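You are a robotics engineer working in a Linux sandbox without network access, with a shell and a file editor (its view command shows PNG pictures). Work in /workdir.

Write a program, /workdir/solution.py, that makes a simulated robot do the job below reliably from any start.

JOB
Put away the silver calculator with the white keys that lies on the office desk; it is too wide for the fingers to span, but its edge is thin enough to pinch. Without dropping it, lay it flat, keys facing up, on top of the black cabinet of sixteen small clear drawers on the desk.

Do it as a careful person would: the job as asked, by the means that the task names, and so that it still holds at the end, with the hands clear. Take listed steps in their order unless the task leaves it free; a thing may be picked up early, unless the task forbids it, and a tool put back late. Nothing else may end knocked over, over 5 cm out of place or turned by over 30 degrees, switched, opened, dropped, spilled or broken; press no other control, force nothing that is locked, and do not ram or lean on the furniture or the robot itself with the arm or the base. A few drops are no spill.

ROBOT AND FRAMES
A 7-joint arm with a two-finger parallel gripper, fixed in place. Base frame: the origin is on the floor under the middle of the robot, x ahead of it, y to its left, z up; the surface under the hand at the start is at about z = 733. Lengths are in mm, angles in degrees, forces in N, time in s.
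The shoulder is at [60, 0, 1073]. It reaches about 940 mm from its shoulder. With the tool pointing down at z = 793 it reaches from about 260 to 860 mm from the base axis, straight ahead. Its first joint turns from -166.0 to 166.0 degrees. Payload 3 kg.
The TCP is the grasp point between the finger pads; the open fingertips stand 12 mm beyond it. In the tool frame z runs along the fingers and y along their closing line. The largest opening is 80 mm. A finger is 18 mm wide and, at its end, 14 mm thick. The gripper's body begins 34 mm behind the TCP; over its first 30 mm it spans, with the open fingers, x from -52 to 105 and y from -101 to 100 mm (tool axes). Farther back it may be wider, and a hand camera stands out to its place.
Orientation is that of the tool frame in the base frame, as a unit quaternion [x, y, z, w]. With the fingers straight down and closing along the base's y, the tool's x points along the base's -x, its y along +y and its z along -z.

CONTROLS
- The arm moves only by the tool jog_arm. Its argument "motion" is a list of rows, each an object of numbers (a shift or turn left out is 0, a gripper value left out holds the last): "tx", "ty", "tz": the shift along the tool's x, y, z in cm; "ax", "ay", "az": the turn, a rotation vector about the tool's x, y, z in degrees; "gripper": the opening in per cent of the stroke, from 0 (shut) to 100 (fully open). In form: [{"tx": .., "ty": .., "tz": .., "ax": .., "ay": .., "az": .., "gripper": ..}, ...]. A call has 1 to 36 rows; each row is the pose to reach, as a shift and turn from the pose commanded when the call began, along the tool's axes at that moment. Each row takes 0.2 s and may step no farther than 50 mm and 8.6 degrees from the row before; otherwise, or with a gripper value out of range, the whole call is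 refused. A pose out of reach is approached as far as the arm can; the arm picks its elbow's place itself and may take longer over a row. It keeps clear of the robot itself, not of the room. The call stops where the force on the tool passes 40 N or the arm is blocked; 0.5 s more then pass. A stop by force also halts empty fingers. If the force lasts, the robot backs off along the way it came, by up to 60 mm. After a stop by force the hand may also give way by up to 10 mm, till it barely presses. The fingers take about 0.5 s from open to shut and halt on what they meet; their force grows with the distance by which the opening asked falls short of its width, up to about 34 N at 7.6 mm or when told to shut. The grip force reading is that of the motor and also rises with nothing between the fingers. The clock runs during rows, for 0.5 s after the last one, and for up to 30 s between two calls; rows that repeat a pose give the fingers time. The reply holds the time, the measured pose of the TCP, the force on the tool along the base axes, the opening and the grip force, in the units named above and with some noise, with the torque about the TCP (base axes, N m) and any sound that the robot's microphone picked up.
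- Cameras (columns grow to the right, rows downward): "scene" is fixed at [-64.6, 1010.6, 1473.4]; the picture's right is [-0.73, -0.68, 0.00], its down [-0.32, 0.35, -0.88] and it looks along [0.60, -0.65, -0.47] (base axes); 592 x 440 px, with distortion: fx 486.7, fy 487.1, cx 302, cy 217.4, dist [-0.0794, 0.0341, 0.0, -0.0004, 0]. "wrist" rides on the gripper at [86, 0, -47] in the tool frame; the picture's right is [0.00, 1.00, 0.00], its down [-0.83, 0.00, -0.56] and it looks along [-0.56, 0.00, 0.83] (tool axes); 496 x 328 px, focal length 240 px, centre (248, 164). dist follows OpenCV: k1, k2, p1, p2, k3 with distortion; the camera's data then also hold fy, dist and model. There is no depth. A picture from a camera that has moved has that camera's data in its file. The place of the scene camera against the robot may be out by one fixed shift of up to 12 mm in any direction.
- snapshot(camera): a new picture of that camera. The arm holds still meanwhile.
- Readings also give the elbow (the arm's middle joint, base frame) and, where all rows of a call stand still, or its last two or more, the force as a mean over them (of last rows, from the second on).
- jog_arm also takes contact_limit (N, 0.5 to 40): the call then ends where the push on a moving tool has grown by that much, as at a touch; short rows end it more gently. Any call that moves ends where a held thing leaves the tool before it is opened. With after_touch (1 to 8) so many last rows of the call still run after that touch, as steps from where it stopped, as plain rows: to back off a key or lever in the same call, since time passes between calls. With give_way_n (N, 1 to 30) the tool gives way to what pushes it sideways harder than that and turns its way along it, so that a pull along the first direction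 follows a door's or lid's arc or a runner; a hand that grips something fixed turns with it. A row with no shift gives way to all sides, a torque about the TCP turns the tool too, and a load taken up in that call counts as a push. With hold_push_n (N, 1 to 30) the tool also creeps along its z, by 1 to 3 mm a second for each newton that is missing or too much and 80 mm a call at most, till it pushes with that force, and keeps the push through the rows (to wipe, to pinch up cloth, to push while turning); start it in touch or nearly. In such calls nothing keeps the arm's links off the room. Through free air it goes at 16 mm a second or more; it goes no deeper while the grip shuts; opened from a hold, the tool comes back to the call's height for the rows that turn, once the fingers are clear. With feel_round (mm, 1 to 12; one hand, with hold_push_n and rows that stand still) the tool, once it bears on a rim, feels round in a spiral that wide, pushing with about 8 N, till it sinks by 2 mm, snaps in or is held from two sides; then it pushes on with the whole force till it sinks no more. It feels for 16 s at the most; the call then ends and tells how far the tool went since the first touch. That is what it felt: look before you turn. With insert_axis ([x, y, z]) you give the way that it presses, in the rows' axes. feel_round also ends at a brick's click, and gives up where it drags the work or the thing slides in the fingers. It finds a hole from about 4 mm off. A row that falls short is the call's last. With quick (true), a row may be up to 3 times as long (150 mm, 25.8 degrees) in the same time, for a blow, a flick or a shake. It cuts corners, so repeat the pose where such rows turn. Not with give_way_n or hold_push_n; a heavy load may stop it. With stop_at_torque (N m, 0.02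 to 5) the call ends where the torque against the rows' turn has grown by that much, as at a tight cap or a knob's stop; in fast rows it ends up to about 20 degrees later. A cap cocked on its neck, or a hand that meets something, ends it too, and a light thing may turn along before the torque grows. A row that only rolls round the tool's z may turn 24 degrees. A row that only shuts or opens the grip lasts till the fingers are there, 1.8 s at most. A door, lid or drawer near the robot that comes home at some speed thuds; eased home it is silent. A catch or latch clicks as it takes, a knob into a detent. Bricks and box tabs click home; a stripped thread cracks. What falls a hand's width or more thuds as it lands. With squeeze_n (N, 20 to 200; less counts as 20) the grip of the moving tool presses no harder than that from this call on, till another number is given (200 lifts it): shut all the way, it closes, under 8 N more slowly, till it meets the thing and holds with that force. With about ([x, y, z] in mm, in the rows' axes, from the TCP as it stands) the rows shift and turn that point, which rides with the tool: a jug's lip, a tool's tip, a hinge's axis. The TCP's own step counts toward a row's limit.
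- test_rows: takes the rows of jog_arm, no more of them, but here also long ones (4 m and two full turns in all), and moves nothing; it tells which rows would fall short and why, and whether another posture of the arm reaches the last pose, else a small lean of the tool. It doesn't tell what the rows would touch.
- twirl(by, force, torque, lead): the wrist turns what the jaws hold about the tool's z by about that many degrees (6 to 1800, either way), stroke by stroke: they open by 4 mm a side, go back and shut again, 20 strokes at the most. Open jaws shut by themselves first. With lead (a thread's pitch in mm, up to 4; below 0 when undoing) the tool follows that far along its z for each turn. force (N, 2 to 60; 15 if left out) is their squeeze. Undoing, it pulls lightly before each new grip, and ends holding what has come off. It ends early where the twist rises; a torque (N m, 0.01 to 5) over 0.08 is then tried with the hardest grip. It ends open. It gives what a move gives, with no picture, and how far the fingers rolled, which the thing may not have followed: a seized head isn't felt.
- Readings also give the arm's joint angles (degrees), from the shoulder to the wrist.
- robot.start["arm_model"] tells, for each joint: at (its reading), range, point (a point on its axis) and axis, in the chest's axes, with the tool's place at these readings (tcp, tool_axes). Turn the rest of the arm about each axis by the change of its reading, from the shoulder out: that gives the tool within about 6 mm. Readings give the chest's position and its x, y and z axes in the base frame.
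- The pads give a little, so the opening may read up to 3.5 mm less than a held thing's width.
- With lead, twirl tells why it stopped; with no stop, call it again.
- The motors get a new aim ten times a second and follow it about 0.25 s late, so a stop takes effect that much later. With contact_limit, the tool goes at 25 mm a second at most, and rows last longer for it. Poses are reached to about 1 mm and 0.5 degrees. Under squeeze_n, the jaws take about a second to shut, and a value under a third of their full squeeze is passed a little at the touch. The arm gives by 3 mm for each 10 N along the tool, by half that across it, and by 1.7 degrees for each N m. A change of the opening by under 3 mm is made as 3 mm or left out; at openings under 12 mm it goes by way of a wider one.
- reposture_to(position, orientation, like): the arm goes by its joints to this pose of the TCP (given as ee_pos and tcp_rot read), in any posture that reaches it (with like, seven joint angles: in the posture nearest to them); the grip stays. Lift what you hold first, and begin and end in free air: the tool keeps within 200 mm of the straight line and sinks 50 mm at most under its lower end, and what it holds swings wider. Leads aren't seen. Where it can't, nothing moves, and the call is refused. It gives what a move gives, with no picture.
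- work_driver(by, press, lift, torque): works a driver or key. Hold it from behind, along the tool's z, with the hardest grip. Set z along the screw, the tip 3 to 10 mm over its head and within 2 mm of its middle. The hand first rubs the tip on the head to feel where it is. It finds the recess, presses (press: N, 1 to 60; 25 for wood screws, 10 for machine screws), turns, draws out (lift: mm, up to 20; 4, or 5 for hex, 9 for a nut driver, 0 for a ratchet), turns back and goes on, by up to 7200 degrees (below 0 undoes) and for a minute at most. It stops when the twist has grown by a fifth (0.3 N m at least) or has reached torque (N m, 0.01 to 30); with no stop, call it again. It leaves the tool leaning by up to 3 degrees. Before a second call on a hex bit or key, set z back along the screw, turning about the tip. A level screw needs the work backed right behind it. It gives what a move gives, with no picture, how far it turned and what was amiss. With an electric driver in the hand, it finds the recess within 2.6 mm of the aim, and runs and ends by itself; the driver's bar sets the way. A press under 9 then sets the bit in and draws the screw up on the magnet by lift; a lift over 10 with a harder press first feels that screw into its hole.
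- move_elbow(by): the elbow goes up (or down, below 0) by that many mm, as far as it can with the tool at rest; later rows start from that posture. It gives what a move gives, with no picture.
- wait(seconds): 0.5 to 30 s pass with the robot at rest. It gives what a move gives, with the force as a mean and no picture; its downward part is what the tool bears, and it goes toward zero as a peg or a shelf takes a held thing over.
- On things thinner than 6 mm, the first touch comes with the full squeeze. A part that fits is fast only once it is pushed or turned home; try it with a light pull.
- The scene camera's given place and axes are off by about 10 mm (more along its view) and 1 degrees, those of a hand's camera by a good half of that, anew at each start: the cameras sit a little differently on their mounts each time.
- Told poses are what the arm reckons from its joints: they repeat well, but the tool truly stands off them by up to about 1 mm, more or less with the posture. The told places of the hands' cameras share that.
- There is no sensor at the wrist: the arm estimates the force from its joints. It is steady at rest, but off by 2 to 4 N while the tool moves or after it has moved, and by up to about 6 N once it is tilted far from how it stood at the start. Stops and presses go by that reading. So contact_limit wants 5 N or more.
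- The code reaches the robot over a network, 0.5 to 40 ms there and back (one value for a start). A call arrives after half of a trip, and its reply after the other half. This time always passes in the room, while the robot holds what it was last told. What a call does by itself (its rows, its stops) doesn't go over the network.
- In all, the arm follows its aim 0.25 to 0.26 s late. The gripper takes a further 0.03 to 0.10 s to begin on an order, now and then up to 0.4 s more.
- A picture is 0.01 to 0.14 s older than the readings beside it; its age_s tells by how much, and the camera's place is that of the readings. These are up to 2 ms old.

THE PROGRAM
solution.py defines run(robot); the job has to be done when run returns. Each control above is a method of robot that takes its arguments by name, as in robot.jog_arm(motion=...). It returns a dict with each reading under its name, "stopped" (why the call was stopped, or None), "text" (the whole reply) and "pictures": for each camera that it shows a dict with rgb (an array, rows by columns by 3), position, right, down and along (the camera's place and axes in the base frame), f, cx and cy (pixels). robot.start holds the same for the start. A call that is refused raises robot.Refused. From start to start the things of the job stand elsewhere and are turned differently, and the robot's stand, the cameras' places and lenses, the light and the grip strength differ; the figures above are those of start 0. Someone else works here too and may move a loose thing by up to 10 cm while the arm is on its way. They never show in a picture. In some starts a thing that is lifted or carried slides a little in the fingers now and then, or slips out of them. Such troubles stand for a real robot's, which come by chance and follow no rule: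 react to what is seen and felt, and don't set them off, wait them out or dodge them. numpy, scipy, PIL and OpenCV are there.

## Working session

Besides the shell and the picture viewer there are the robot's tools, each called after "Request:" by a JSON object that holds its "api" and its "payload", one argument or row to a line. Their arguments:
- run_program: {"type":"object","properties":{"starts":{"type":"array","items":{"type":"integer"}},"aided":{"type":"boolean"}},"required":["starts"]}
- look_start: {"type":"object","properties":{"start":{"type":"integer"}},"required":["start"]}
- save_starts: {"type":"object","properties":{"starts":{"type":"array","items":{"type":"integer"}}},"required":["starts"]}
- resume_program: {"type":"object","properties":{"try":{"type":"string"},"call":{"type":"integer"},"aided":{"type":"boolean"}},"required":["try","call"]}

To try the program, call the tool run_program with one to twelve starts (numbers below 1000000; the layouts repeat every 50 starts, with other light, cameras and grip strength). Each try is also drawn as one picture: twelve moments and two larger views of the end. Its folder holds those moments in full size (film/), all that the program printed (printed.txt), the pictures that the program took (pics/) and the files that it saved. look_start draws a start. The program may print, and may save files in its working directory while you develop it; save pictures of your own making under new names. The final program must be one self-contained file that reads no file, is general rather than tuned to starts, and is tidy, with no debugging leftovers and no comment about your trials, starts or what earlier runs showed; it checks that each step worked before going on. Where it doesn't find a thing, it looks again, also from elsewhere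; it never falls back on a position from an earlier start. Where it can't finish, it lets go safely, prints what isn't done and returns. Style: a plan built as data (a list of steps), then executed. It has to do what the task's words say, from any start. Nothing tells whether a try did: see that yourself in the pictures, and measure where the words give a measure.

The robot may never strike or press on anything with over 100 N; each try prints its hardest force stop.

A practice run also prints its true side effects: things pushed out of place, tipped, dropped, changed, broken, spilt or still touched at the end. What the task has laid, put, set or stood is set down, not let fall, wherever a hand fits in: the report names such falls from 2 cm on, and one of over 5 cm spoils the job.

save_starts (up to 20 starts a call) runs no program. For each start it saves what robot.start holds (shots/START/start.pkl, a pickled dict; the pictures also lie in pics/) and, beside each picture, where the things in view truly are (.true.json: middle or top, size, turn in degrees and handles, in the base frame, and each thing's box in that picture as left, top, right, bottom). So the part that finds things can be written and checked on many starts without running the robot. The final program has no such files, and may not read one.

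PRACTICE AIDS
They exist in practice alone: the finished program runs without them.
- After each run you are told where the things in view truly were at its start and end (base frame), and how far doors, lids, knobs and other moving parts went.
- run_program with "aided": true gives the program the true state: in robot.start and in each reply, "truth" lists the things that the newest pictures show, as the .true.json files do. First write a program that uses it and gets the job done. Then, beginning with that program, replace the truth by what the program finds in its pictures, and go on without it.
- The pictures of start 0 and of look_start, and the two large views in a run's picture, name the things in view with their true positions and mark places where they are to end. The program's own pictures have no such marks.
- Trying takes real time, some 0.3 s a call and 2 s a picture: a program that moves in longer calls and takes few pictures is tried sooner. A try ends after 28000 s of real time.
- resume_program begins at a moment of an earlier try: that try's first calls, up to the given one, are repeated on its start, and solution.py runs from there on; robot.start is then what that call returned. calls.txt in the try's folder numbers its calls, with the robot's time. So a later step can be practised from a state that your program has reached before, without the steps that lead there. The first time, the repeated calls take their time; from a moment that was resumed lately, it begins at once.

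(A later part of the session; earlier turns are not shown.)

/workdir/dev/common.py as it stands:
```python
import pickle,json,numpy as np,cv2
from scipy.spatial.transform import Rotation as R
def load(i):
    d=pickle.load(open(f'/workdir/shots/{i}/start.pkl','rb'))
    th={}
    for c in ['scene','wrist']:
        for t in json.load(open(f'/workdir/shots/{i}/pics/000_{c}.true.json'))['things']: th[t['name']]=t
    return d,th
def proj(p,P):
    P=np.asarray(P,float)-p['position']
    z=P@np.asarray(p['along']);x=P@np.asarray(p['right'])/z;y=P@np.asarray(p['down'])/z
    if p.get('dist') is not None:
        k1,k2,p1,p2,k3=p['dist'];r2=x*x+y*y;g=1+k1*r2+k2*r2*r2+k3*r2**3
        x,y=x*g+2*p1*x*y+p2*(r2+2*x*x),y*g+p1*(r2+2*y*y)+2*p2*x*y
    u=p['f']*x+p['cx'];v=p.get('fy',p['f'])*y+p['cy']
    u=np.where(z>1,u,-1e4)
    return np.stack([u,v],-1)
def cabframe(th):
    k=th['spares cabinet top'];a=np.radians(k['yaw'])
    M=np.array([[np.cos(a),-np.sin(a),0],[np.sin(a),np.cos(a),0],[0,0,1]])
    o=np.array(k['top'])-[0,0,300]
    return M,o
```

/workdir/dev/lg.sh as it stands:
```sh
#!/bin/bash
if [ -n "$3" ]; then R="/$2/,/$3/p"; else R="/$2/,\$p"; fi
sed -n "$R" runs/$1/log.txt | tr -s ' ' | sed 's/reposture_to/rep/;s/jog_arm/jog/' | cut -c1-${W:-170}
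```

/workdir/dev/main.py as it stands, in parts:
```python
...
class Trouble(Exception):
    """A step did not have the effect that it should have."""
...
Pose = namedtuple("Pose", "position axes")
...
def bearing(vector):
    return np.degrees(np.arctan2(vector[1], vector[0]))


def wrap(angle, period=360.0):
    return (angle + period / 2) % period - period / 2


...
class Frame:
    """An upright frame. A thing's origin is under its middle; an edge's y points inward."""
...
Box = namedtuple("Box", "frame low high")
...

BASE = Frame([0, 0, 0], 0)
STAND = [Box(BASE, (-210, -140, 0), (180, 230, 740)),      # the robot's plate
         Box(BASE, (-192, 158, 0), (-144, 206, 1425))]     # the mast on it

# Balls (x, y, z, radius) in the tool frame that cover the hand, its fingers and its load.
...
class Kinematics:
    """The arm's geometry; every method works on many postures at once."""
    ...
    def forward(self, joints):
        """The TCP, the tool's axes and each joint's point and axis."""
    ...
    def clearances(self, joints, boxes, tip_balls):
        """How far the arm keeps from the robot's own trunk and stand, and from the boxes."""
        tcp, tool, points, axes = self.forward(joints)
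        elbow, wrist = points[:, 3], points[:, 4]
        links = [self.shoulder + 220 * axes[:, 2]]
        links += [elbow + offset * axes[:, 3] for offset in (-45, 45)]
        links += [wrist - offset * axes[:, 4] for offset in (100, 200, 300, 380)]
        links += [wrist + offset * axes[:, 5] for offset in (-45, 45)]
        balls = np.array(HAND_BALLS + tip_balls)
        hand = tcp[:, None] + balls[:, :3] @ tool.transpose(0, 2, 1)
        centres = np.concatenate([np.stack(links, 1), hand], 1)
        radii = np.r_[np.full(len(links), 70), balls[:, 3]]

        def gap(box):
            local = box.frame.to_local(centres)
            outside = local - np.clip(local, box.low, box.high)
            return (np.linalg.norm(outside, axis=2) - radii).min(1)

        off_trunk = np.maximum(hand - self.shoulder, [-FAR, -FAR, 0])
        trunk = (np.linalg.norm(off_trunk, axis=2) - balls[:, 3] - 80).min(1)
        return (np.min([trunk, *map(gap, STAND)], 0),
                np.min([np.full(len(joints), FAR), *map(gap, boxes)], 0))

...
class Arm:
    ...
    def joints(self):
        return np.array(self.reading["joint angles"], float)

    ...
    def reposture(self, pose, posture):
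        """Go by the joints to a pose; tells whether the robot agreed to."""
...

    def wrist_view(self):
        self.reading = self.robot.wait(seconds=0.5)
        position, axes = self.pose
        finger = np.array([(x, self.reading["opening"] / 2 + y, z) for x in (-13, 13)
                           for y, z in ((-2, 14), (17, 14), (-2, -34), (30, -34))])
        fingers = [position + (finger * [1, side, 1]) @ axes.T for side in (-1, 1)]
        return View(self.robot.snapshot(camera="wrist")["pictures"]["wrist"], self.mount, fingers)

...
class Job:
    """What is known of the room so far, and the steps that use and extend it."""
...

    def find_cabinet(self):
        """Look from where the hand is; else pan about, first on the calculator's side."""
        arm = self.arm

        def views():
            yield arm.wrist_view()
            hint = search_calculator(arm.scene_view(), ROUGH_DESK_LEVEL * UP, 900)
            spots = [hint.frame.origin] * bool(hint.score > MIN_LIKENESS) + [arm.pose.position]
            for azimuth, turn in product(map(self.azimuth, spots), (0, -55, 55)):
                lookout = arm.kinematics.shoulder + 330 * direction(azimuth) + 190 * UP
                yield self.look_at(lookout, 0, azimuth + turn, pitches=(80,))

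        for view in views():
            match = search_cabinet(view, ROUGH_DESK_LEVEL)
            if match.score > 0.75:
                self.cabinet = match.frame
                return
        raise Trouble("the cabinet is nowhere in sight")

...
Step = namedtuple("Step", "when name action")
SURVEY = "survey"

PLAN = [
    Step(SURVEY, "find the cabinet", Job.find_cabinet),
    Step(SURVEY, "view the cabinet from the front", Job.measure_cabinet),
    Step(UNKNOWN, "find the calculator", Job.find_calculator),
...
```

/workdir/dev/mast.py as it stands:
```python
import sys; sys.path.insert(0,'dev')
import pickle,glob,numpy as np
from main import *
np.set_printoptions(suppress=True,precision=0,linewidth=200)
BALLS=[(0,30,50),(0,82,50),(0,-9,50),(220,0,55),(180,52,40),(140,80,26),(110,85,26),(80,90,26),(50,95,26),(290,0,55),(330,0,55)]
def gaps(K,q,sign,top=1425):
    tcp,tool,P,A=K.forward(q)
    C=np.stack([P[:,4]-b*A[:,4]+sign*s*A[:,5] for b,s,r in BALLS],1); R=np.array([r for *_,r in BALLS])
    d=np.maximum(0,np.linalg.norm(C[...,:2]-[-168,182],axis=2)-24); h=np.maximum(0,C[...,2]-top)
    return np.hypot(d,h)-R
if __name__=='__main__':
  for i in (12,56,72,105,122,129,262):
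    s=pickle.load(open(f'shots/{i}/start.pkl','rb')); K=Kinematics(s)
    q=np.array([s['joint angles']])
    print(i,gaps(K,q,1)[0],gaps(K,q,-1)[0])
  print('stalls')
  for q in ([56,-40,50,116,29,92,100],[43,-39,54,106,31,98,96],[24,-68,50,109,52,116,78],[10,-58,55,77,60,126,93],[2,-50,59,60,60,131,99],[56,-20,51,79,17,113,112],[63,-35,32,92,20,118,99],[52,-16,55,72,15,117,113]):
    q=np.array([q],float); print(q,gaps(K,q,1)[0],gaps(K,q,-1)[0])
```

```bash
cd /workdir && python3 - <<'EOF'
import sys; sys.path.insert(0,'dev')
from mast import *
for i in (12,56,72,105,122,129,262):
    s=pickle.load(open(f'shots/{i}/start.pkl','rb')); K=Kinematics(s)
    q=np.array(s['joint angles'])
    a=q.copy(); a[3]-=35
    b=a.copy(); b[:3]=[90,-15,0]
    print(i,q)
    for u,v in ((q,a),(a,b)):
        Q=np.linspace(u,v,12); T=K.forward(Q)[0]
        line=np.linalg.norm(np.cross(T-T[0],(T[-1]-T[0])/np.linalg.norm(T[-1]-T[0])),axis=1).max()
        print('   ',gaps(K,Q,1).min(1),T[-1],round(line),T[:,2].min().round())
import os
L=[]
for d in os.listdir('shots'):
    s=pickle.load(open(f'shots/{d}/start.pkl','rb')); K=Kinematics(s); q=np.array([s['joint angles']]); P=K.forward(q)[2][0]
    L.append((round(float(wrap(bearing([-168,182,0]-P[3])-bearing(P[4]-P[3])))),int(d),int(gaps(K,q,1).min())))
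print(sorted(L)[:22],sorted(L)[-5:])
EOF
```

```text
12 [ 35. -42.  68. 100.  38.  97. 102.]
    [ 21.  29.  37.  45.  54.  64.  73.  83.  92. 102. 112. 122.] [-435.  307. 1440.] 21 1232.0
    [122. 130. 141. 152. 164. 175. 186. 195. 202. 208. 213. 216.] [ -74.  396. 1619.] 105 1440.0
56 [ 46. -41.  54. 113.  32.  93.  94.]
    [ 18.  28.  35.  43.  51.  60.  70.  79.  89.  99. 109. 120.] [-331.  335. 1465.] 22 1229.0
    [120. 127. 136. 145. 153. 162. 169. 176. 182. 187. 191. 194.] [ -52.  451. 1523.] 77 1465.0
72 [ 31. -48.  68. 107.  44.  94.  93.]
    [ 16.  24.  33.  41.  50.  58.  67.  76.  85.  95. 104. 113.] [-435.  350. 1381.] 21 1186.0
    [113. 117. 126. 137. 150. 162. 173. 183. 191. 197. 201. 203.] [ -87.  421. 1586.] 131 1381.0
105 [ 55. -40.  50. 116.  29.  92.  99.]
    [ 21.  20.  24.  32.  44.  57.  71.  86. 102. 117. 132. 143.] [-326.  306. 1475.] 22 1227.0
    [143. 145. 149. 153. 158. 163. 167. 172. 177. 180. 183. 186.] [ -42.  463. 1496.] 62 1475.0
122 [ 56. -40.  50. 116.  30.  92. 100.]
    [ 17.  16.  21.  30.  42.  55.  70.  85. 101. 117. 133. 145.] [-334.  300. 1473.] 22 1225.0
    [145. 147. 150. 154. 158. 162. 167. 172. 176. 180. 183. 186.] [ -43.  464. 1496.] 62 1473.0
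129 [ 44. -41.  49. 109.  30. 100.  90.]
    [ 13.  26.  39.  51.  61.  70.  79.  89.  99. 109. 119. 129.] [-280.  327. 1502.] 21 1275.0
    [129. 139. 150. 160. 169. 178. 185. 190. 195. 198. 200. 200.] [ -49.  427. 1534.] 72 1502.0
262 [ 46. -40.  55. 112.  32.  94.  96.]
    [ 19.  27.  34.  42.  51.  60.  69.  79.  89.  99. 109. 120.] [-336.  333. 1469.] 22 1232.0
    [120. 127. 136. 145. 154. 162. 170. 177. 183. 189. 193. 196.] [ -51.  448. 1532.] 75 1469.0
[(-152, 62, 283), (-149, 212, 213), (-143, 58, 159), (-12, 12, 20), (-11, 72, 16), (1, 122, 17), (2, 56, 18), (2, 105, 20), (2, 262, 18), (8, 129, 13), (27, 13, 29), (27, 22, 0), (27, 66, 36), (28, 81, 11), (30, 31, 1), (31, 312, 3), (33, 133, 8), (34, 16, 32), (34, 24, 31), (38, 4, 55), (38, 162, 103), (41, 128, 66)] [(165, 69, 256), (167, 53, 176), (171, 7, 274), (171, 159, 234), (174, 9, 241)]
```

```bash
cd /workdir && python3 - <<'EOF'
s=open('dev/main.py').read()
def rep(a,b):
    global s
    assert s.count(a)==1,a
    s=s.replace(a,b)
rep('''BASE = Frame([0, 0, 0], 0)
STAND = [Box(BASE, (-210, -140, 0), (180, 230, 740)),      # the robot's plate
         Box(BASE, (-192, 158, 0), (-144, 206, 1425))]     # the mast on it
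''','''# The robot stands on a plate that also bears a mast.
PLATE = Box(Frame([0, 0, 0], 0), (-210, -140, 0), (180, 230, 740))
MAST = Box(Frame([-168, 182, 0], 0), (-24, -24, 0), (24, 24, 1425))
''')
rep('''np.min([trunk, *map(gap, STAND)], 0)''','''np.min([trunk, gap(PLATE), gap(MAST)], 0)''')
rep('''        links += [wrist - offset * axes[:, 4] for offset in (100, 200, 300, 380)]
        links += [wrist + offset * axes[:, 5] for offset in (-45, 45)]
''','''        links += [wrist - back * axes[:, 4] + offset * axes[:, 5]
                  for back, offset in ((0, -45), (0, 45), (100, 40), (200, 15), (300, 0), (380, 0))]
''')
rep('''    def wrist_view(self):
''','''    def bend_to(self, posture):
        tcp, tool, _, _ = self.kinematics.forward(posture[None])
        return self.reposture(Pose(tcp[0], tool[0]), posture)

    def wrist_view(self):
''')
rep('''    def find_cabinet(self):
''','''    def clear_mast(self):
        """A forearm that lies across the robot's mast is lifted off it and swung over its top."""
        arm = self.arm
        elbow, wrist = arm.kinematics.forward(arm.joints[None])[2][0, 3:5]
        if -60 < wrap(bearing(MAST.frame.origin - elbow) - bearing(wrist - elbow)) < 18:
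            lifts = [arm.joints + [0, lean, 0, -35, 0, 0, 0] for lean in (4, 0, 10, -6)]
            if not (any(map(arm.bend_to, lifts)) and arm.bend_to(np.r_[90, -15, 0, lifts[0][3:]])):
                raise Trouble("the arm does not get past it")

    def find_cabinet(self):
''')
rep('''PLAN = [
''','''PLAN = [
    Step(SURVEY, "get clear of the robot's mast", Job.clear_mast),
''')
open('dev/main.py','w').write(s)
EOF
awk 'length>100{print FILENAME": "FNR}' dev/main.py; grep -n "STAND\|BASE" dev/main.py dev/sim.py; cat dev/main.py dev/wrap.py > solution.py;  timeout 500 python3 dev/sim.py "[12,56,72,105,122,129,262]" | tail
```

```text
7 done 7
ok  12 sh[ -26. -891.] -2 b[ 260. -530.] 90 p0 land 15 n3 room(30, 'calibrate') own(36, 'calibrate') {} 3s 
ok  56 sh[ -37. -881.] 6 b[ 260. -530.] 90 p0 land 15 n3 room(65, 'push_home') own(57, 'push_over_edge') {} 3s 
ok  72 sh[  14. -886.] 1 b[ 260. -530.] 90 p0 land 24 n4 room(65, 'carry') own(52, 'push_over_edge') {} 3s 
ok  105 sh[ -22. -878.] -2 b[ 260. -530.] 90 p0 land 15 n4 room(65, 'push_home') own(54, 'line_up') {} 3s 
ok  122 sh[  14. -886.] 1 b[ 260. -530.] 90 p0 land 24 n4 room(65, 'push_home') own(48, 'push_over_edge') {} 3s 
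ok  129 sh[ -42. -883.] 2 b[ 260. -530.] 90 p0 land 15 n3 room(54, 'calibrate') own(41, 'push_over_edge') {} 3s 
ok  262 sh[ -26. -891.] -2 b[ 260. -530.] 90 p0 land 15 n3 room(30, 'calibrate') own(36, 'calibrate') {} 3s 
```

Request:
{"api": "run_program", "payload": {
  "starts": [122,105,262,72,129,56,81,133,312],
  "aided": true
}}

```text
start 122: the program ran to its end; ended at 161 s after 93 calls; force stops 0; side effects: none; picture: runs/024_start122/film.png
truly, at the start (base frame, mm): calculator middle [205.0, 395.0, 731.0], turned 138.0 degrees; spares cabinet top top [62.0, 886.0, 1021.0], turned -1.0 degrees; bill lamp switch middle [-213.0, 487.0, 867.0], turned to -25.0 degrees (shut -25.0, open 25.0)
truly, at the end (base frame, mm): calculator middle [143.0, 882.0, 1031.0], turned 87.0 degrees; spares cabinet top top [62.0, 886.0, 1021.0], turned -1.0 degrees; top third spares cabinet drawer middle [110.0, 880.0, 969.0], slid to 0.0 (shut 0.0, open 125.0); top right spares cabinet drawer middle [207.0, 879.0, 969.0], slid to 0.0 (shut 0.0, open 125.0); top second spares cabinet drawer middle [13.0, 881.0, 969.0], slid to 0.0 (shut 0.0, open 125.0); second third spares cabinet drawer middle [110.0, 880.0, 896.0], slid to 0.0 (shut 0.0, open 125.0); second right spares cabinet drawer middle [207.0, 879.0, 896.0], slid to 0.0 (shut 0.0, open 125.0); second second spares cabinet drawer middle [13.0, 881.0, 896.0], slid to 0.0 (shut 0.0, open 125.0); top left spares cabinet drawer middle [-84.0, 883.0, 969.0], slid to 0.0 (shut 0.0, open 125.0); third third spares cabinet drawer middle [110.0, 880.0, 823.0], slid to 0.0 (shut 0.0, open 125.0); third right spares cabinet drawer middle [207.0, 879.0, 823.0], slid to 0.0 (shut 0.0, open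 125.0); second left spares cabinet drawer middle [-84.0, 883.0, 896.0], slid to 0.0 (shut 0.0, open 125.0); third second spares cabinet drawer middle [13.0, 881.0, 823.0], slid to 0.0 (shut 0.0, open 125.0); third left spares cabinet drawer middle [-84.0, 883.0, 823.0], slid to 0.0 (shut 0.0, open 125.0); bottom third spares cabinet drawer middle [110.0, 880.0, 750.0], slid to 0.0 (shut 0.0, open 125.0); bottom right spares cabinet drawer middle [207.0, 879.0, 750.0], slid to 0.0 (shut 0.0, open 125.0)
truly, parts that move: bill lamp switch turns from -25 (shut) to 25 (open) degrees: -25 at the start, -25 to -25 on the way, -25 at the end; top second spares cabinet drawer slides from 0 (shut) to 125 (open) mm: 0 at the start, 0 to 0 on the way, 0 at the end; top third spares cabinet drawer slides from 0 (shut) to 125 (open) mm: 0 at the start, 0 to 0 on the way, 0 at the end; top left spares cabinet drawer slides from 0 (shut) to 125 (open) mm: 0 at the start, 0 to 0 on the way, 0 at the end; top right spares cabinet drawer slides from 0 (shut) to 125 (open) mm: 0 at the start, 0 to 0 on the way, 0 at the end; second second spares cabinet drawer slides from 0 (shut) to 125 (open) mm: 0 at the start, 0 to 0 on the way, 0 at the end; second third spares cabinet drawer slides from 0 (shut) to 125 (open) mm: 0 at the start, 0 to 0 on the way, 0 at the end; second left spares cabinet drawer slides from 0 (shut) to 125 (open) mm: 0 at the start, 0 to 0 on the way, 0 at the end
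The calculator lies flat, keys up, on top of the cabinet.

start 105: the program ran to its end; ended at 164 s after 95 calls; force stops 0; side effects: none; picture: runs/024_start105/film.png
truly, at the start (base frame, mm): calculator middle [168.0, 340.0, 750.0], turned 100.0 degrees; spares cabinet top top [51.0, 878.0, 1040.0], turned 2.0 degrees; bill lamp switch middle [-203.0, 465.0, 886.0], turned to -25.0 degrees (shut -25.0, open 25.0)
truly, at the end (base frame, mm): calculator middle [135.0, 877.0, 1050.0], turned 89.0 degrees; spares cabinet top top [51.0, 878.0, 1040.0], turned 2.0 degrees; top third spares cabinet drawer middle [100.0, 875.0, 988.0], slid to 0.0 (shut 0.0, open 125.0); top right spares cabinet drawer middle [197.0, 879.0, 988.0], slid to 0.0 (shut 0.0, open 125.0); top second spares cabinet drawer middle [3.0, 871.0, 988.0], slid to 0.0 (shut 0.0, open 125.0); second third spares cabinet drawer middle [100.0, 875.0, 915.0], slid to 0.0 (shut 0.0, open 125.0); second right spares cabinet drawer middle [197.0, 879.0, 915.0], slid to 0.0 (shut 0.0, open 125.0); second second spares cabinet drawer middle [3.0, 871.0, 915.0], slid to 0.0 (shut 0.0, open 125.0); top left spares cabinet drawer middle [-94.0, 867.0, 988.0], slid to 0.0 (shut 0.0, open 125.0); third third spares cabinet drawer middle [100.0, 875.0, 842.0], slid to 0.0 (shut 0.0, open 125.0); third right spares cabinet drawer middle [197.0, 879.0, 842.0], slid to 0.0 (shut 0.0, open 125.0); second left spares cabinet drawer middle [-94.0, 867.0, 915.0], slid to 0.0 (shut 0.0, open 125.0); third second spares cabinet drawer middle [3.0, 871.0, 842.0], slid to 0.0 (shut 0.0, open 125.0); third left spares cabinet drawer middle [-94.0, 867.0, 842.0], slid to 0.0 (shut 0.0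, open 125.0); bottom third spares cabinet drawer middle [100.0, 875.0, 769.0], slid to 0.0 (shut 0.0, open 125.0); bottom right spares cabinet drawer middle [197.0, 879.0, 769.0], slid to 0.0 (shut 0.0, open 125.0)
truly, parts that move: bill lamp switch turns from -25 (shut) to 25 (open) degrees: -25 at the start, -25 to -25 on the way, -25 at the end; top second spares cabinet drawer slides from 0 (shut) to 125 (open) mm: 0 at the start, 0 to 0 on the way, 0 at the end; top third spares cabinet drawer slides from 0 (shut) to 125 (open) mm: 0 at the start, 0 to 0 on the way, 0 at the end; top left spares cabinet drawer slides from 0 (shut) to 125 (open) mm: 0 at the start, 0 to 0 on the way, 0 at the end; top right spares cabinet drawer slides from 0 (shut) to 125 (open) mm: 0 at the start, 0 to 0 on the way, 0 at the end; second second spares cabinet drawer slides from 0 (shut) to 125 (open) mm: 0 at the start, 0 to 0 on the way, 0 at the end; second third spares cabinet drawer slides from 0 (shut) to 125 (open) mm: 0 at the start, 0 to 0 on the way, 0 at the end; second left spares cabinet drawer slides from 0 (shut) to 125 (open) mm: 0 at the start, 0 to 0 on the way, 0 at the end
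The calculator lies flat, keys up, on top of the cabinet.

start 262: the program ran to its end; ended at 140 s after 85 calls; force stops 0; side effects: none; picture: runs/024_start262/film.png
truly, at the start (base frame, mm): calculator middle [-8.0, 509.0, 738.0], turned 19.0 degrees; spares cabinet top top [55.0, 891.0, 1028.0], turned 2.0 degrees; bill lamp switch middle [-204.0, 481.0, 874.0], turned to -25.0 degrees (shut -25.0, open 25.0)
truly, at the end (base frame, mm): calculator middle [135.0, 891.0, 1038.0], turned -89.0 degrees; spares cabinet top top [55.0, 891.0, 1028.0], turned 2.0 degrees; top third spares cabinet drawer middle [104.0, 887.0, 976.0], slid to 0.0 (shut 0.0, open 125.0); top right spares cabinet drawer middle [201.0, 890.0, 976.0], slid to 0.0 (shut 0.0, open 125.0); top second spares cabinet drawer middle [7.0, 884.0, 976.0], slid to 0.0 (shut 0.0, open 125.0); second third spares cabinet drawer middle [104.0, 887.0, 903.0], slid to 0.0 (shut 0.0, open 125.0); second right spares cabinet drawer middle [201.0, 890.0, 903.0], slid to 0.0 (shut 0.0, open 125.0); second second spares cabinet drawer middle [7.0, 884.0, 903.0], slid to 0.0 (shut 0.0, open 125.0); top left spares cabinet drawer middle [-90.0, 882.0, 976.0], slid to 0.0 (shut 0.0, open 125.0); third third spares cabinet drawer middle [104.0, 887.0, 830.0], slid to 0.0 (shut 0.0, open 125.0); third right spares cabinet drawer middle [201.0, 890.0, 830.0], slid to 0.0 (shut 0.0, open 125.0); second left spares cabinet drawer middle [-90.0, 882.0, 903.0], slid to 0.0 (shut 0.0, open 125.0); third second spares cabinet drawer middle [7.0, 884.0, 830.0], slid to 0.0 (shut 0.0, open 125.0); third left spares cabinet drawer middle [-90.0, 882.0, 830.0], slid to 0.0 (shut 0.0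, open 125.0); bottom third spares cabinet drawer middle [104.0, 887.0, 757.0], slid to 0.0 (shut 0.0, open 125.0); bottom right spares cabinet drawer middle [201.0, 890.0, 757.0], slid to 0.0 (shut 0.0, open 125.0)
truly, parts that move: bill lamp switch turns from -25 (shut) to 25 (open) degrees: -25 at the start, -25 to -25 on the way, -25 at the end; top second spares cabinet drawer slides from 0 (shut) to 125 (open) mm: 0 at the start, 0 to 0 on the way, 0 at the end; top third spares cabinet drawer slides from 0 (shut) to 125 (open) mm: 0 at the start, 0 to 0 on the way, 0 at the end; top left spares cabinet drawer slides from 0 (shut) to 125 (open) mm: 0 at the start, 0 to 0 on the way, 0 at the end; top right spares cabinet drawer slides from 0 (shut) to 125 (open) mm: 0 at the start, 0 to 0 on the way, 0 at the end; second second spares cabinet drawer slides from 0 (shut) to 125 (open) mm: 0 at the start, 0 to 0 on the way, 0 at the end; second third spares cabinet drawer slides from 0 (shut) to 125 (open) mm: 0 at the start, 0 to 0 on the way, 0 at the end; second left spares cabinet drawer slides from 0 (shut) to 125 (open) mm: 0 at the start, 0 to 0 on the way, 0 at the end
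The calculator lies flat, keys up, on top of the cabinet.

start 72: the program ran to its end; ended at 155 s after 93 calls; force stops 0; side effects: none; picture: runs/024_start72/film.png
truly, at the start (base frame, mm): calculator middle [205.0, 395.0, 736.0], turned 138.0 degrees; spares cabinet top top [62.0, 886.0, 1026.0], turned -1.0 degrees; bill lamp switch middle [-213.0, 487.0, 872.0], turned to -25.0 degrees (shut -25.0, open 25.0)
truly, at the end (base frame, mm): calculator middle [142.0, 885.0, 1036.0], turned 90.0 degrees; spares cabinet top top [62.0, 886.0, 1026.0], turned -1.0 degrees; top third spares cabinet drawer middle [110.0, 880.0, 974.0], slid to 0.0 (shut 0.0, open 125.0); top right spares cabinet drawer middle [207.0, 879.0, 974.0], slid to 0.0 (shut 0.0, open 125.0); top second spares cabinet drawer middle [13.0, 881.0, 974.0], slid to 0.0 (shut 0.0, open 125.0); second third spares cabinet drawer middle [110.0, 880.0, 901.0], slid to 0.0 (shut 0.0, open 125.0); second right spares cabinet drawer middle [207.0, 879.0, 901.0], slid to 0.0 (shut 0.0, open 125.0); second second spares cabinet drawer middle [13.0, 881.0, 901.0], slid to 0.0 (shut 0.0, open 125.0); top left spares cabinet drawer middle [-84.0, 883.0, 974.0], slid to 0.0 (shut 0.0, open 125.0); third third spares cabinet drawer middle [110.0, 880.0, 828.0], slid to 0.0 (shut 0.0, open 125.0); third right spares cabinet drawer middle [207.0, 879.0, 828.0], slid to 0.0 (shut 0.0, open 125.0); second left spares cabinet drawer middle [-84.0, 883.0, 901.0], slid to 0.0 (shut 0.0, open 125.0); third second spares cabinet drawer middle [13.0, 881.0, 828.0], slid to 0.0 (shut 0.0, open 125.0); third left spares cabinet drawer middle [-84.0, 883.0, 828.0], slid to 0.0 (shut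 0.0, open 125.0); bottom third spares cabinet drawer middle [110.0, 880.0, 755.0], slid to 0.0 (shut 0.0, open 125.0); bottom right spares cabinet drawer middle [207.0, 879.0, 755.0], slid to 0.0 (shut 0.0, open 125.0)
truly, parts that move: bill lamp switch turns from -25 (shut) to 25 (open) degrees: -25 at the start, -25 to -25 on the way, -25 at the end; top second spares cabinet drawer slides from 0 (shut) to 125 (open) mm: 0 at the start, 0 to 0 on the way, 0 at the end; top third spares cabinet drawer slides from 0 (shut) to 125 (open) mm: 0 at the start, 0 to 0 on the way, 0 at the end; top left spares cabinet drawer slides from 0 (shut) to 125 (open) mm: 0 at the start, 0 to 0 on the way, 0 at the end; top right spares cabinet drawer slides from 0 (shut) to 125 (open) mm: 0 at the start, 0 to 0 on the way, 0 at the end; second second spares cabinet drawer slides from 0 (shut) to 125 (open) mm: 0 at the start, 0 to 0 on the way, 0 at the end; second third spares cabinet drawer slides from 0 (shut) to 125 (open) mm: 0 at the start, 0 to 0 on the way, 0 at the end; second left spares cabinet drawer slides from 0 (shut) to 125 (open) mm: 0 at the start, 0 to 0 on the way, 0 at the end
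Could not line the calculator up with the edge: the calculator has been moved
The calculator lies flat, keys up, on top of the cabinet.

start 129: the program ran to its end; ended at 158 s after 93 calls; force stops 0; side effects: none; picture: runs/024_start129/film.png
truly, at the start (base frame, mm): calculator middle [97.0, 492.0, 740.0], turned -148.0 degrees; spares cabinet top top [133.0, 881.0, 1030.0], turned -2.0 degrees; bill lamp switch middle [-154.0, 490.0, 877.0], turned to -25.0 degrees (shut -25.0, open 25.0)
truly, at the end (base frame, mm): calculator middle [217.0, 875.0, 1040.0], turned 86.0 degrees; spares cabinet top top [133.0, 881.0, 1030.0], turned -2.0 degrees; spare knob middle [179.0, 833.0, 973.0], turned -26.0 degrees; top third spares cabinet drawer middle [181.0, 874.0, 978.0], slid to 0.0 (shut 0.0, open 125.0); top right spares cabinet drawer middle [278.0, 870.0, 978.0], slid to 0.0 (shut 0.0, open 125.0); spare knob middle [182.0, 876.0, 973.0], turned 30.0 degrees; top second spares cabinet drawer middle [84.0, 878.0, 978.0], slid to 0.0 (shut 0.0, open 125.0); second third spares cabinet drawer middle [181.0, 874.0, 905.0], slid to 0.0 (shut 0.0, open 125.0); rubber foot middle [277.0, 849.0, 896.0], turned 29.0 degrees; second right spares cabinet drawer middle [278.0, 870.0, 905.0], slid to 0.0 (shut 0.0, open 125.0); rubber foot middle [278.0, 893.0, 896.0], turned -34.0 degrees; second second spares cabinet drawer middle [84.0, 878.0, 905.0], slid to 0.0 (shut 0.0, open 125.0); top left spares cabinet drawer middle [-13.0, 882.0, 978.0], slid to 0.0 (shut 0.0, open 125.0); third third spares cabinet drawer middle [181.0, 874.0, 832.0], slid to 0.0 (shut 0.0, open 125.0); hose fitting middle [-14.0, 840.0, 902.0], turned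 59.0 degrees; third right spares cabinet drawer middle [278.0, 870.0, 832.0], slid to 0.0 (shut 0.0, open 125.0)
truly, parts that move: bill lamp switch turns from -25 (shut) to 25 (open) degrees: -25 at the start, -25 to -25 on the way, -25 at the end; top second spares cabinet drawer slides from 0 (shut) to 125 (open) mm: 0 at the start, 0 to 0 on the way, 0 at the end; top third spares cabinet drawer slides from 0 (shut) to 125 (open) mm: 0 at the start, 0 to 0 on the way, 0 at the end; top left spares cabinet drawer slides from 0 (shut) to 125 (open) mm: 0 at the start, 0 to 0 on the way, 0 at the end; top right spares cabinet drawer slides from 0 (shut) to 125 (open) mm: 0 at the start, 0 to 0 on the way, 0 at the end; second second spares cabinet drawer slides from 0 (shut) to 125 (open) mm: 0 at the start, 0 to 0 on the way, 0 at the end; second third spares cabinet drawer slides from 0 (shut) to 125 (open) mm: 0 at the start, 0 to 0 on the way, 0 at the end; second left spares cabinet drawer slides from 0 (shut) to 125 (open) mm: 0 at the start, 0 to 0 on the way, 0 at the end
Could not line the calculator up with the edge: the calculator has been moved
The calculator lies flat, keys up, on top of the cabinet.

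start 56: the program ran to its end; ended at 155 s after 101 calls; force stops 1, the hardest at 62 N; side effects: none; picture: runs/024_start56/film.png
truly, at the start (base frame, mm): calculator middle [186.0, 477.0, 741.0], turned 70.0 degrees; spares cabinet top top [189.0, 872.0, 1031.0], turned -6.0 degrees; bill lamp switch middle [-125.0, 503.0, 877.0], turned to -25.0 degrees (shut -25.0, open 25.0)
truly, at the end (base frame, mm): calculator middle [268.0, 864.0, 1041.0], turned -96.0 degrees; spares cabinet top top [189.0, 872.0, 1031.0], turned -6.0 degrees; spare knob middle [232.0, 821.0, 974.0], turned -30.0 degrees; top third spares cabinet drawer middle [237.0, 862.0, 979.0], slid to 0.0 (shut 0.0, open 125.0); top right spares cabinet drawer middle [333.0, 851.0, 979.0], slid to 0.0 (shut 0.0, open 125.0); top second spares cabinet drawer middle [140.0, 873.0, 979.0], slid to 0.0 (shut 0.0, open 125.0); second third spares cabinet drawer middle [237.0, 862.0, 906.0], slid to 0.0 (shut 0.0, open 125.0); rubber foot middle [331.0, 831.0, 897.0], turned 25.0 degrees; second right spares cabinet drawer middle [333.0, 851.0, 906.0], slid to 0.0 (shut 0.0, open 125.0); second second spares cabinet drawer middle [140.0, 873.0, 906.0], slid to 0.0 (shut 0.0, open 125.0); top left spares cabinet drawer middle [44.0, 884.0, 979.0], slid to 0.0 (shut 0.0, open 125.0); third third spares cabinet drawer middle [237.0, 862.0, 833.0], slid to 0.0 (shut 0.0, open 125.0); hose fitting middle [39.0, 842.0, 903.0], turned 55.0 degrees; third right spares cabinet drawer middle [333.0, 851.0, 833.0], slid to 0.0 (shut 0.0, open 125.0); second left spares cabinet drawer middle [44.0, 884.0, 906.0], slid to 0.0 (shut 0.0, open 125.0); star nozzle middle [135.0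, 832.0, 824.0], turned 47.0 degrees
truly, parts that move: bill lamp switch turns from -25 (shut) to 25 (open) degrees: -25 at the start, -25 to -25 on the way, -25 at the end; top third spares cabinet drawer slides from 0 (shut) to 125 (open) mm: 0 at the start, 0 to 0 on the way, 0 at the end; top second spares cabinet drawer slides from 0 (shut) to 125 (open) mm: 0 at the start, 0 to 0 on the way, 0 at the end; top right spares cabinet drawer slides from 0 (shut) to 125 (open) mm: 0 at the start, 0 to 0 on the way, 0 at the end; top left spares cabinet drawer slides from 0 (shut) to 125 (open) mm: 0 at the start, 0 to 0 on the way, 0 at the end; second third spares cabinet drawer slides from 0 (shut) to 125 (open) mm: 0 at the start, 0 to 0 on the way, 0 at the end; second second spares cabinet drawer slides from 0 (shut) to 125 (open) mm: 0 at the start, 0 to 0 on the way, 0 at the end; second right spares cabinet drawer slides from 0 (shut) to 125 (open) mm: 0 at the start, 0 to 0 on the way, 0 at the end
Could not get clear of the robot's mast: the force on the tool passed its limit at 62 N (the readings are from after the stop) (hand on the robot's body); the commanded pose is now the measured one
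Could not line the calculator up with the edge: the calculator has been moved
The calculator lies flat, keys up, on top of the cabinet.

start 81: the program ran to its end; ended at 135 s after 84 calls; force stops 0; side effects: none; picture: runs/024_start81/film.png
truly, at the start (base frame, mm): calculator middle [57.0, 449.0, 743.0], turned 15.0 degrees; spares cabinet top top [-16.0, 856.0, 1033.0], turned 5.0 degrees; bill lamp switch middle [-247.0, 429.0, 879.0], turned to -25.0 degrees (shut -25.0, open 25.0)
truly, at the end (base frame, mm): calculator middle [64.0, 862.0, 1043.0], turned -84.0 degrees; spares cabinet top top [-16.0, 856.0, 1033.0], turned 5.0 degrees; top third spares cabinet drawer middle [32.0, 855.0, 981.0], slid to 0.0 (shut 0.0, open 125.0); top right spares cabinet drawer middle [129.0, 865.0, 981.0], slid to 0.0 (shut 0.0, open 125.0); top second spares cabinet drawer middle [-64.0, 846.0, 981.0], slid to 0.0 (shut 0.0, open 125.0); second third spares cabinet drawer middle [32.0, 855.0, 908.0], slid to 0.0 (shut 0.0, open 125.0); second right spares cabinet drawer middle [129.0, 865.0, 908.0], slid to 0.0 (shut 0.0, open 125.0); second second spares cabinet drawer middle [-64.0, 846.0, 908.0], slid to 0.0 (shut 0.0, open 125.0); top left spares cabinet drawer middle [-161.0, 837.0, 981.0], slid to 0.0 (shut 0.0, open 125.0); third third spares cabinet drawer middle [32.0, 855.0, 835.0], slid to 0.0 (shut 0.0, open 125.0); third right spares cabinet drawer middle [129.0, 865.0, 835.0], slid to 0.0 (shut 0.0, open 125.0); second left spares cabinet drawer middle [-161.0, 837.0, 908.0], slid to 0.0 (shut 0.0, open 125.0); third second spares cabinet drawer middle [-64.0, 846.0, 835.0], slid to 0.0 (shut 0.0, open 125.0); third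 left spares cabinet drawer middle [-161.0, 837.0, 835.0], slid to 0.0 (shut 0.0, open 125.0); bottom third spares cabinet drawer middle [32.0, 855.0, 762.0], slid to 0.0 (shut 0.0, open 125.0); bottom right spares cabinet drawer middle [129.0, 865.0, 762.0], slid to 0.0 (shut 0.0, open 125.0)
truly, parts that move: bill lamp switch turns from -25 (shut) to 25 (open) degrees: -25 at the start, -25 to -25 on the way, -25 at the end; top third spares cabinet drawer slides from 0 (shut) to 125 (open) mm: 0 at the start, 0 to 0 on the way, 0 at the end; top second spares cabinet drawer slides from 0 (shut) to 125 (open) mm: 0 at the start, 0 to 0 on the way, 0 at the end; top right spares cabinet drawer slides from 0 (shut) to 125 (open) mm: 0 at the start, 0 to 0 on the way, 0 at the end; top left spares cabinet drawer slides from 0 (shut) to 125 (open) mm: 0 at the start, 0 to 0 on the way, 0 at the end; second third spares cabinet drawer slides from 0 (shut) to 125 (open) mm: 0 at the start, 0 to 0 on the way, 0 at the end; second second spares cabinet drawer slides from 0 (shut) to 125 (open) mm: 0 at the start, 0 to 0 on the way, 0 at the end; second right spares cabinet drawer slides from 0 (shut) to 125 (open) mm: 0 at the start, 0 to 0 on the way, 0 at the end
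The calculator lies flat, keys up, on top of the cabinet.

start 133: the program ran to its end; ended at 154 s after 91 calls; force stops 0; side effects: none; picture: runs/024_start133/film.png
truly, at the start (base frame, mm): calculator middle [35.0, 393.0, 737.0], turned 152.0 degrees; spares cabinet top top [127.0, 872.0, 1027.0], turned -5.0 degrees; bill lamp switch middle [-175.0, 493.0, 873.0], turned to -25.0 degrees (shut -25.0, open 25.0)
truly, at the end (base frame, mm): calculator middle [206.0, 865.0, 1037.0], turned 85.0 degrees; spares cabinet top top [127.0, 872.0, 1027.0], turned -5.0 degrees; spare knob middle [172.0, 822.0, 970.0], turned -28.0 degrees; top third spares cabinet drawer middle [175.0, 863.0, 975.0], slid to 0.0 (shut 0.0, open 125.0); top right spares cabinet drawer middle [272.0, 855.0, 975.0], slid to 0.0 (shut 0.0, open 125.0); top second spares cabinet drawer middle [79.0, 871.0, 975.0], slid to 0.0 (shut 0.0, open 125.0); second third spares cabinet drawer middle [175.0, 863.0, 902.0], slid to 0.0 (shut 0.0, open 125.0); rubber foot middle [270.0, 835.0, 893.0], turned 26.0 degrees; second right spares cabinet drawer middle [272.0, 855.0, 902.0], slid to 0.0 (shut 0.0, open 125.0); second second spares cabinet drawer middle [79.0, 871.0, 902.0], slid to 0.0 (shut 0.0, open 125.0); top left spares cabinet drawer middle [-18.0, 879.0, 975.0], slid to 0.0 (shut 0.0, open 125.0); third third spares cabinet drawer middle [175.0, 863.0, 829.0], slid to 0.0 (shut 0.0, open 125.0); third right spares cabinet drawer middle [272.0, 855.0, 829.0], slid to 0.0 (shut 0.0, open 125.0); second left spares cabinet drawer middle [-18.0, 879.0, 902.0], slid to 0.0 (shut 0.0, open 125.0); star nozzle middle [75.0, 830.0, 820.0], turned 49.0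 degrees; third second spares cabinet drawer middle [79.0, 871.0, 829.0], slid to 0.0 (shut 0.0, open 125.0)
truly, parts that move: bill lamp switch turns from -25 (shut) to 25 (open) degrees: -25 at the start, -25 to -25 on the way, -25 at the end; top third spares cabinet drawer slides from 0 (shut) to 125 (open) mm: 0 at the start, 0 to 0 on the way, 0 at the end; top second spares cabinet drawer slides from 0 (shut) to 125 (open) mm: 0 at the start, 0 to 0 on the way, 0 at the end; top right spares cabinet drawer slides from 0 (shut) to 125 (open) mm: 0 at the start, 0 to 0 on the way, 0 at the end; top left spares cabinet drawer slides from 0 (shut) to 125 (open) mm: 0 at the start, 0 to 0 on the way, 0 at the end; second third spares cabinet drawer slides from 0 (shut) to 125 (open) mm: 0 at the start, 0 to 0 on the way, 0 at the end; second second spares cabinet drawer slides from 0 (shut) to 125 (open) mm: 0 at the start, 0 to 0 on the way, 0 at the end; second right spares cabinet drawer slides from 0 (shut) to 125 (open) mm: 0 at the start, 0 to 0 on the way, 0 at the end
Could not line the calculator up with the edge: the calculator has been moved
The calculator lies flat, keys up, on top of the cabinet.

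start 312: the program ran to its end; ended at 134 s after 80 calls; force stops 0; side effects: none; picture: runs/024_start312/film.png
truly, at the start (base frame, mm): calculator middle [-8.0, 509.0, 738.0], turned 19.0 degrees; spares cabinet top top [56.0, 891.0, 1028.0], turned 2.0 degrees; bill lamp switch middle [-204.0, 481.0, 874.0], turned to -25.0 degrees (shut -25.0, open 25.0)
truly, at the end (base frame, mm): calculator middle [135.0, 891.0, 1038.0], turned -87.0 degrees; spares cabinet top top [56.0, 891.0, 1028.0], turned 2.0 degrees; top third spares cabinet drawer middle [104.0, 887.0, 976.0], slid to 0.0 (shut 0.0, open 125.0); top right spares cabinet drawer middle [201.0, 890.0, 976.0], slid to 0.0 (shut 0.0, open 125.0); top second spares cabinet drawer middle [7.0, 884.0, 976.0], slid to 0.0 (shut 0.0, open 125.0); second third spares cabinet drawer middle [104.0, 887.0, 903.0], slid to 0.0 (shut 0.0, open 125.0); second right spares cabinet drawer middle [201.0, 890.0, 903.0], slid to 0.0 (shut 0.0, open 125.0); second second spares cabinet drawer middle [7.0, 884.0, 903.0], slid to 0.0 (shut 0.0, open 125.0); top left spares cabinet drawer middle [-90.0, 882.0, 976.0], slid to 0.0 (shut 0.0, open 125.0); third third spares cabinet drawer middle [104.0, 887.0, 830.0], slid to 0.0 (shut 0.0, open 125.0); third right spares cabinet drawer middle [201.0, 890.0, 830.0], slid to 0.0 (shut 0.0, open 125.0); second left spares cabinet drawer middle [-90.0, 882.0, 903.0], slid to 0.0 (shut 0.0, open 125.0); third second spares cabinet drawer middle [7.0, 884.0, 830.0], slid to 0.0 (shut 0.0, open 125.0); third left spares cabinet drawer middle [-90.0, 882.0, 830.0], slid to 0.0 (shut 0.0, open 125.0); bottom third spares cabinet drawer middle [104.0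, 887.0, 757.0], slid to 0.0 (shut 0.0, open 125.0); bottom right spares cabinet drawer middle [201.0, 890.0, 757.0], slid to 0.0 (shut 0.0, open 125.0)
truly, parts that move: bill lamp switch turns from -25 (shut) to 25 (open) degrees: -25 at the start, -25 to -25 on the way, -25 at the end; top third spares cabinet drawer slides from 0 (shut) to 125 (open) mm: 0 at the start, 0 to 0 on the way, 0 at the end; top right spares cabinet drawer slides from 0 (shut) to 125 (open) mm: 0 at the start, 0 to 0 on the way, 0 at the end; top second spares cabinet drawer slides from 0 (shut) to 125 (open) mm: 0 at the start, 0 to 0 on the way, 0 at the end; second third spares cabinet drawer slides from 0 (shut) to 125 (open) mm: 0 at the start, 0 to 0 on the way, 0 at the end; second right spares cabinet drawer slides from 0 (shut) to 125 (open) mm: 0 at the start, 0 to 0 on the way, 0 at the end; second second spares cabinet drawer slides from 0 (shut) to 125 (open) mm: 0 at the start, 0 to 0 on the way, 0 at the end; top left spares cabinet drawer slides from 0 (shut) to 125 (open) mm: 0 at the start, 0 to 0 on the way, 0 at the end
The calculator lies flat, keys up, on top of the cabinet.
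```

```bash
cd /workdir && for s in 56 122 105 262 72 129 81 133 312; do echo == $s; W=230 dev/lg.sh 024_start$s '> get clear' '> find the calc' | grep -v "^>\|cab err"; done; grep -c REFUSED runs/024_*/log.txt
```

```text
== 56
 REFUSED rep it found no way there; nothing moved [-311.9 354.3 1466.7] [ 46. -37. 54. 78. 32. 93. 94.]
 REFUSED rep it found no way there; nothing moved [-331. 334.6 1465.4] [ 46. -41. 54. 78. 32. 93. 94.]
 REFUSED rep it found no way there; nothing moved [-283.2 383.8 1465.2] [ 46. -31. 54. 78. 32. 93. 94.]
 rep 1.8 [-360.1, 304.6, 1459.1] F [4.6, -0.8, 1.4] op 80.2 0.0 q [ 46 -47 54 78 32 93 94] 
 rep 3.8 [-268.4, 328.8, 1658.8] F [-1.0, 1.6, 3.0] op 80.2 0.1 q [ 79 -21 37 65 10 75 118] the force on the tool passed its limit at 62 N (the readings are from after the stop) (hand on the robot's body); the commanded pose is no
 TROUBLE the force on the tool passed its limit at 62 N (the readings are from after the stop) (hand on the robot's body); the commanded pose is now the measured one
 jog 5.2 [-268.7, 329.2, 1658.6] F [-1.4, 1.0, 4.7] op 55.9 0.1 q [ 79 -21 37 65 10 75 118] 
 jog 5.9 [-268.1, 328.5, 1658.7] F [-3.4, 4.8, 6.6] op 55.9 0.0 q [ 79 -22 37 66 10 75 118] 
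 REFUSED rep it found no way there; nothing moved [-200.5 141.8 1856.4] [ 79. -18. 37. 30. 10. 75. 118.]
 rep 7.7 [-211.0, 87.5, 1860.6] F [3.8, 0.5, 2.1] op 55.9 0.0 q [ 76 -22 37 29 13 76 118] 
 rep 9.4 [29.2, 226.5, 1879.0] F [2.7, 0.3, 1.9] op 55.9 0.0 q [ 88 -15 0 31 12 75 117] 
 match cab 0.91 [201.1 867.4 736.2] -6.4
 rep 16.4 [170.6, 577.7, 1124.7] F [2.3, 1.8, 1.1] op 55.9 0.0 q [ 78 -5 1 122 3 42 -7] 
 match cab 0.93 [186.2 875.9 736.3] -5.5
== 122
 REFUSED rep it found no way there; nothing moved [-318.4 323. 1470.1] [ 56. -36. 50. 81. 30. 92. 100.]
 rep 2.1 [-334.0, 299.9, 1472.6] F [0.7, 2.2, 2.0] op 80.0 0.1 q [ 56 -40 50 81 30 92 99] 
 rep 5.7 [-43.1, 464.1, 1496.4] F [0.1, 1.6, 1.3] op 80.0 0.1 q [ 87 -15 2 81 30 92 100] 
 match cab 0.84 [ 54.8 895. 728.7] -1.2
 rep 12.1 [49.8, 604.9, 1116.9] F [-0.1, 1.1, 2.4] op 80.0 0.1 q [ 84 -1 7 120 -1 42 3] 
 match cab 0.90 [ 55.1 883.8 718.6] -1.3
== 105
 REFUSED rep it found no way there; nothing moved [-310.1 329. 1472. ] [ 55. -36. 50. 81. 29. 92. 99.]
 rep 1.9 [-326.4, 305.1, 1475.2] F [-0.1, 0.1, 1.0] op 80.0 0.1 q [ 55 -40 50 81 30 92 98] 
 rep 4.4 [-41.7, 462.9, 1496.5] F [-0.6, 0.3, 2.4] op 80.0 0.1 q [ 91 -15 -1 81 29 92 99] 
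 match cab 0.78 [ 46.2 877.6 736.2] 2.2
 rep 11.0 [58.0, 586.8, 1124.8] F [0.3, 0.9, 1.8] op 80.0 0.1 q [ 88 -5 2 123 1 42 -3] 
 match cab 0.92 [ 50.4 882.2 734.2] 2.0
== 262
 REFUSED rep it found no way there; nothing moved [-316.7 352.5 1470.7] [ 46. -36. 55. 76. 32. 94. 96.]
 REFUSED rep it found no way there; nothing moved [-335.9 332.6 1469.2] [ 46. -40. 55. 76. 32. 94. 96.]
 REFUSED rep it found no way there; nothing moved [-287.7 382.4 1469.5] [ 46. -30. 55. 76. 32. 94. 96.]
 rep 1.9 [-364.7, 302.5, 1462.6] F [0.0, 1.1, 0.3] op 80.0 0.1 q [ 46 -45 55 77 31 93 96] 
 rep 4.8 [-50.9, 447.8, 1532.1] F [-0.8, 1.8, 3.1] op 80.0 0.2 q [ 86 -15 3 77 33 94 95] 
 match cab 0.85 [ 44.7 886. 730.6] 1.4
 rep 11.2 [52.9, 595.0, 1118.8] F [-1.7, -0.1, 3.0] op 80.0 0.0 q [ 87 -3 4 122 1 42 -1] 
 match cab 0.92 [ 59.8 888.3 724.2] 1.4
== 72
 rep 1.7 [-415.9, 361.7, 1397.7] F [-0.7, 1.3, 0.3] op 80.0 0.1 q [ 32 -44 68 72 43 94 93] 
 rep 4.5 [-87.0, 421.6, 1585.5] F [-0.3, 0.6, -1.7] op 80.0 0.1 q [ 87 -15 2 73 45 94 93] 
 match cab 0.87 [ 55.5 886.5 716.4] 0.1
 rep 10.8 [57.6, 595.2, 1105.1] F [1.4, 2.2, 1.9] op 80.0 0.1 q [ 89 -2 1 123 0 40 0] 
 match cab 0.92 [ 68.3 901.4 714.7] 0.2
== 129
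 rep 2.0 [-258.7, 347.6, 1502.2] F [-0.5, 0.0, -2.4] op 80.0 0.0 q [ 44 -36 49 74 29 100 91] 
 rep 4.8 [-48.8, 426.3, 1534.1] F [-1.9, 0.3, 1.0] op 80.0 0.1 q [ 88 -15 1 74 30 100 90] 
 match cab 0.88 [125.7 900.1 725. ] -3.1
 rep 11.0 [111.0, 609.2, 1112.3] F [-1.4, -0.4, -1.4] op 80.0 0.1 q [ 81 0 4 119 1 42 -2] 
 match cab 0.91 [122.8 891.6 717.4] -3.1
== 81
 match cab 0.54 [178.1 875.5 726.7] 5.3
 match calc 0.91 [ 51.1 452. 733. ] 13.0
 rep 6.9 [53.0, 423.6, 1232.4] F [1.1, -0.7, -2.0] op 79.9 0.0 q [ 82 -31 7 128 4 73 -4] 
 match cab 0.94 [-16. 865.4 722.3] 5.3
 rep 11.7 [11.6, 575.5, 1111.0] F [0.5, -0.1, 0.1] op 79.9 0.0 q [ 89 -6 6 126 1 40 -1] 
 match cab 0.93 [-16.5 867. 724.2] 5.4
== 133
 match cab 0.88 [128.7 881.1 726.2] -4.7
 rep 6.7 [106.2, 590.7, 1114.8] F [-0.4, 0.0, 1.4] op 80.0 0.1 q [ 21 -8 63 122 11 42 -7] 
 match cab 0.93 [122.8 882.3 726. ] -4.5
== 312
 match cab 0.79 [149.8 893.9 732.9] 1.3
 rep 6.9 [159.0, 602.8, 1120.4] F [-0.8, 2.1, -2.9] op 80.1 0.0 q [ 50 -1 30 118 6 43 -15] 
 match cab 0.93 [ 57.2 891.9 729.9] 1.9
runs/024_start105/log.txt:2
runs/024_start122/log.txt:1
runs/024_start129/log.txt:0
runs/024_start133/log.txt:0
runs/024_start262/log.txt:3
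runs/024_start312/log.txt:0
runs/024_start56/log.txt:4
runs/024_start72/log.txt:0
runs/024_start81/log.txt:0
```

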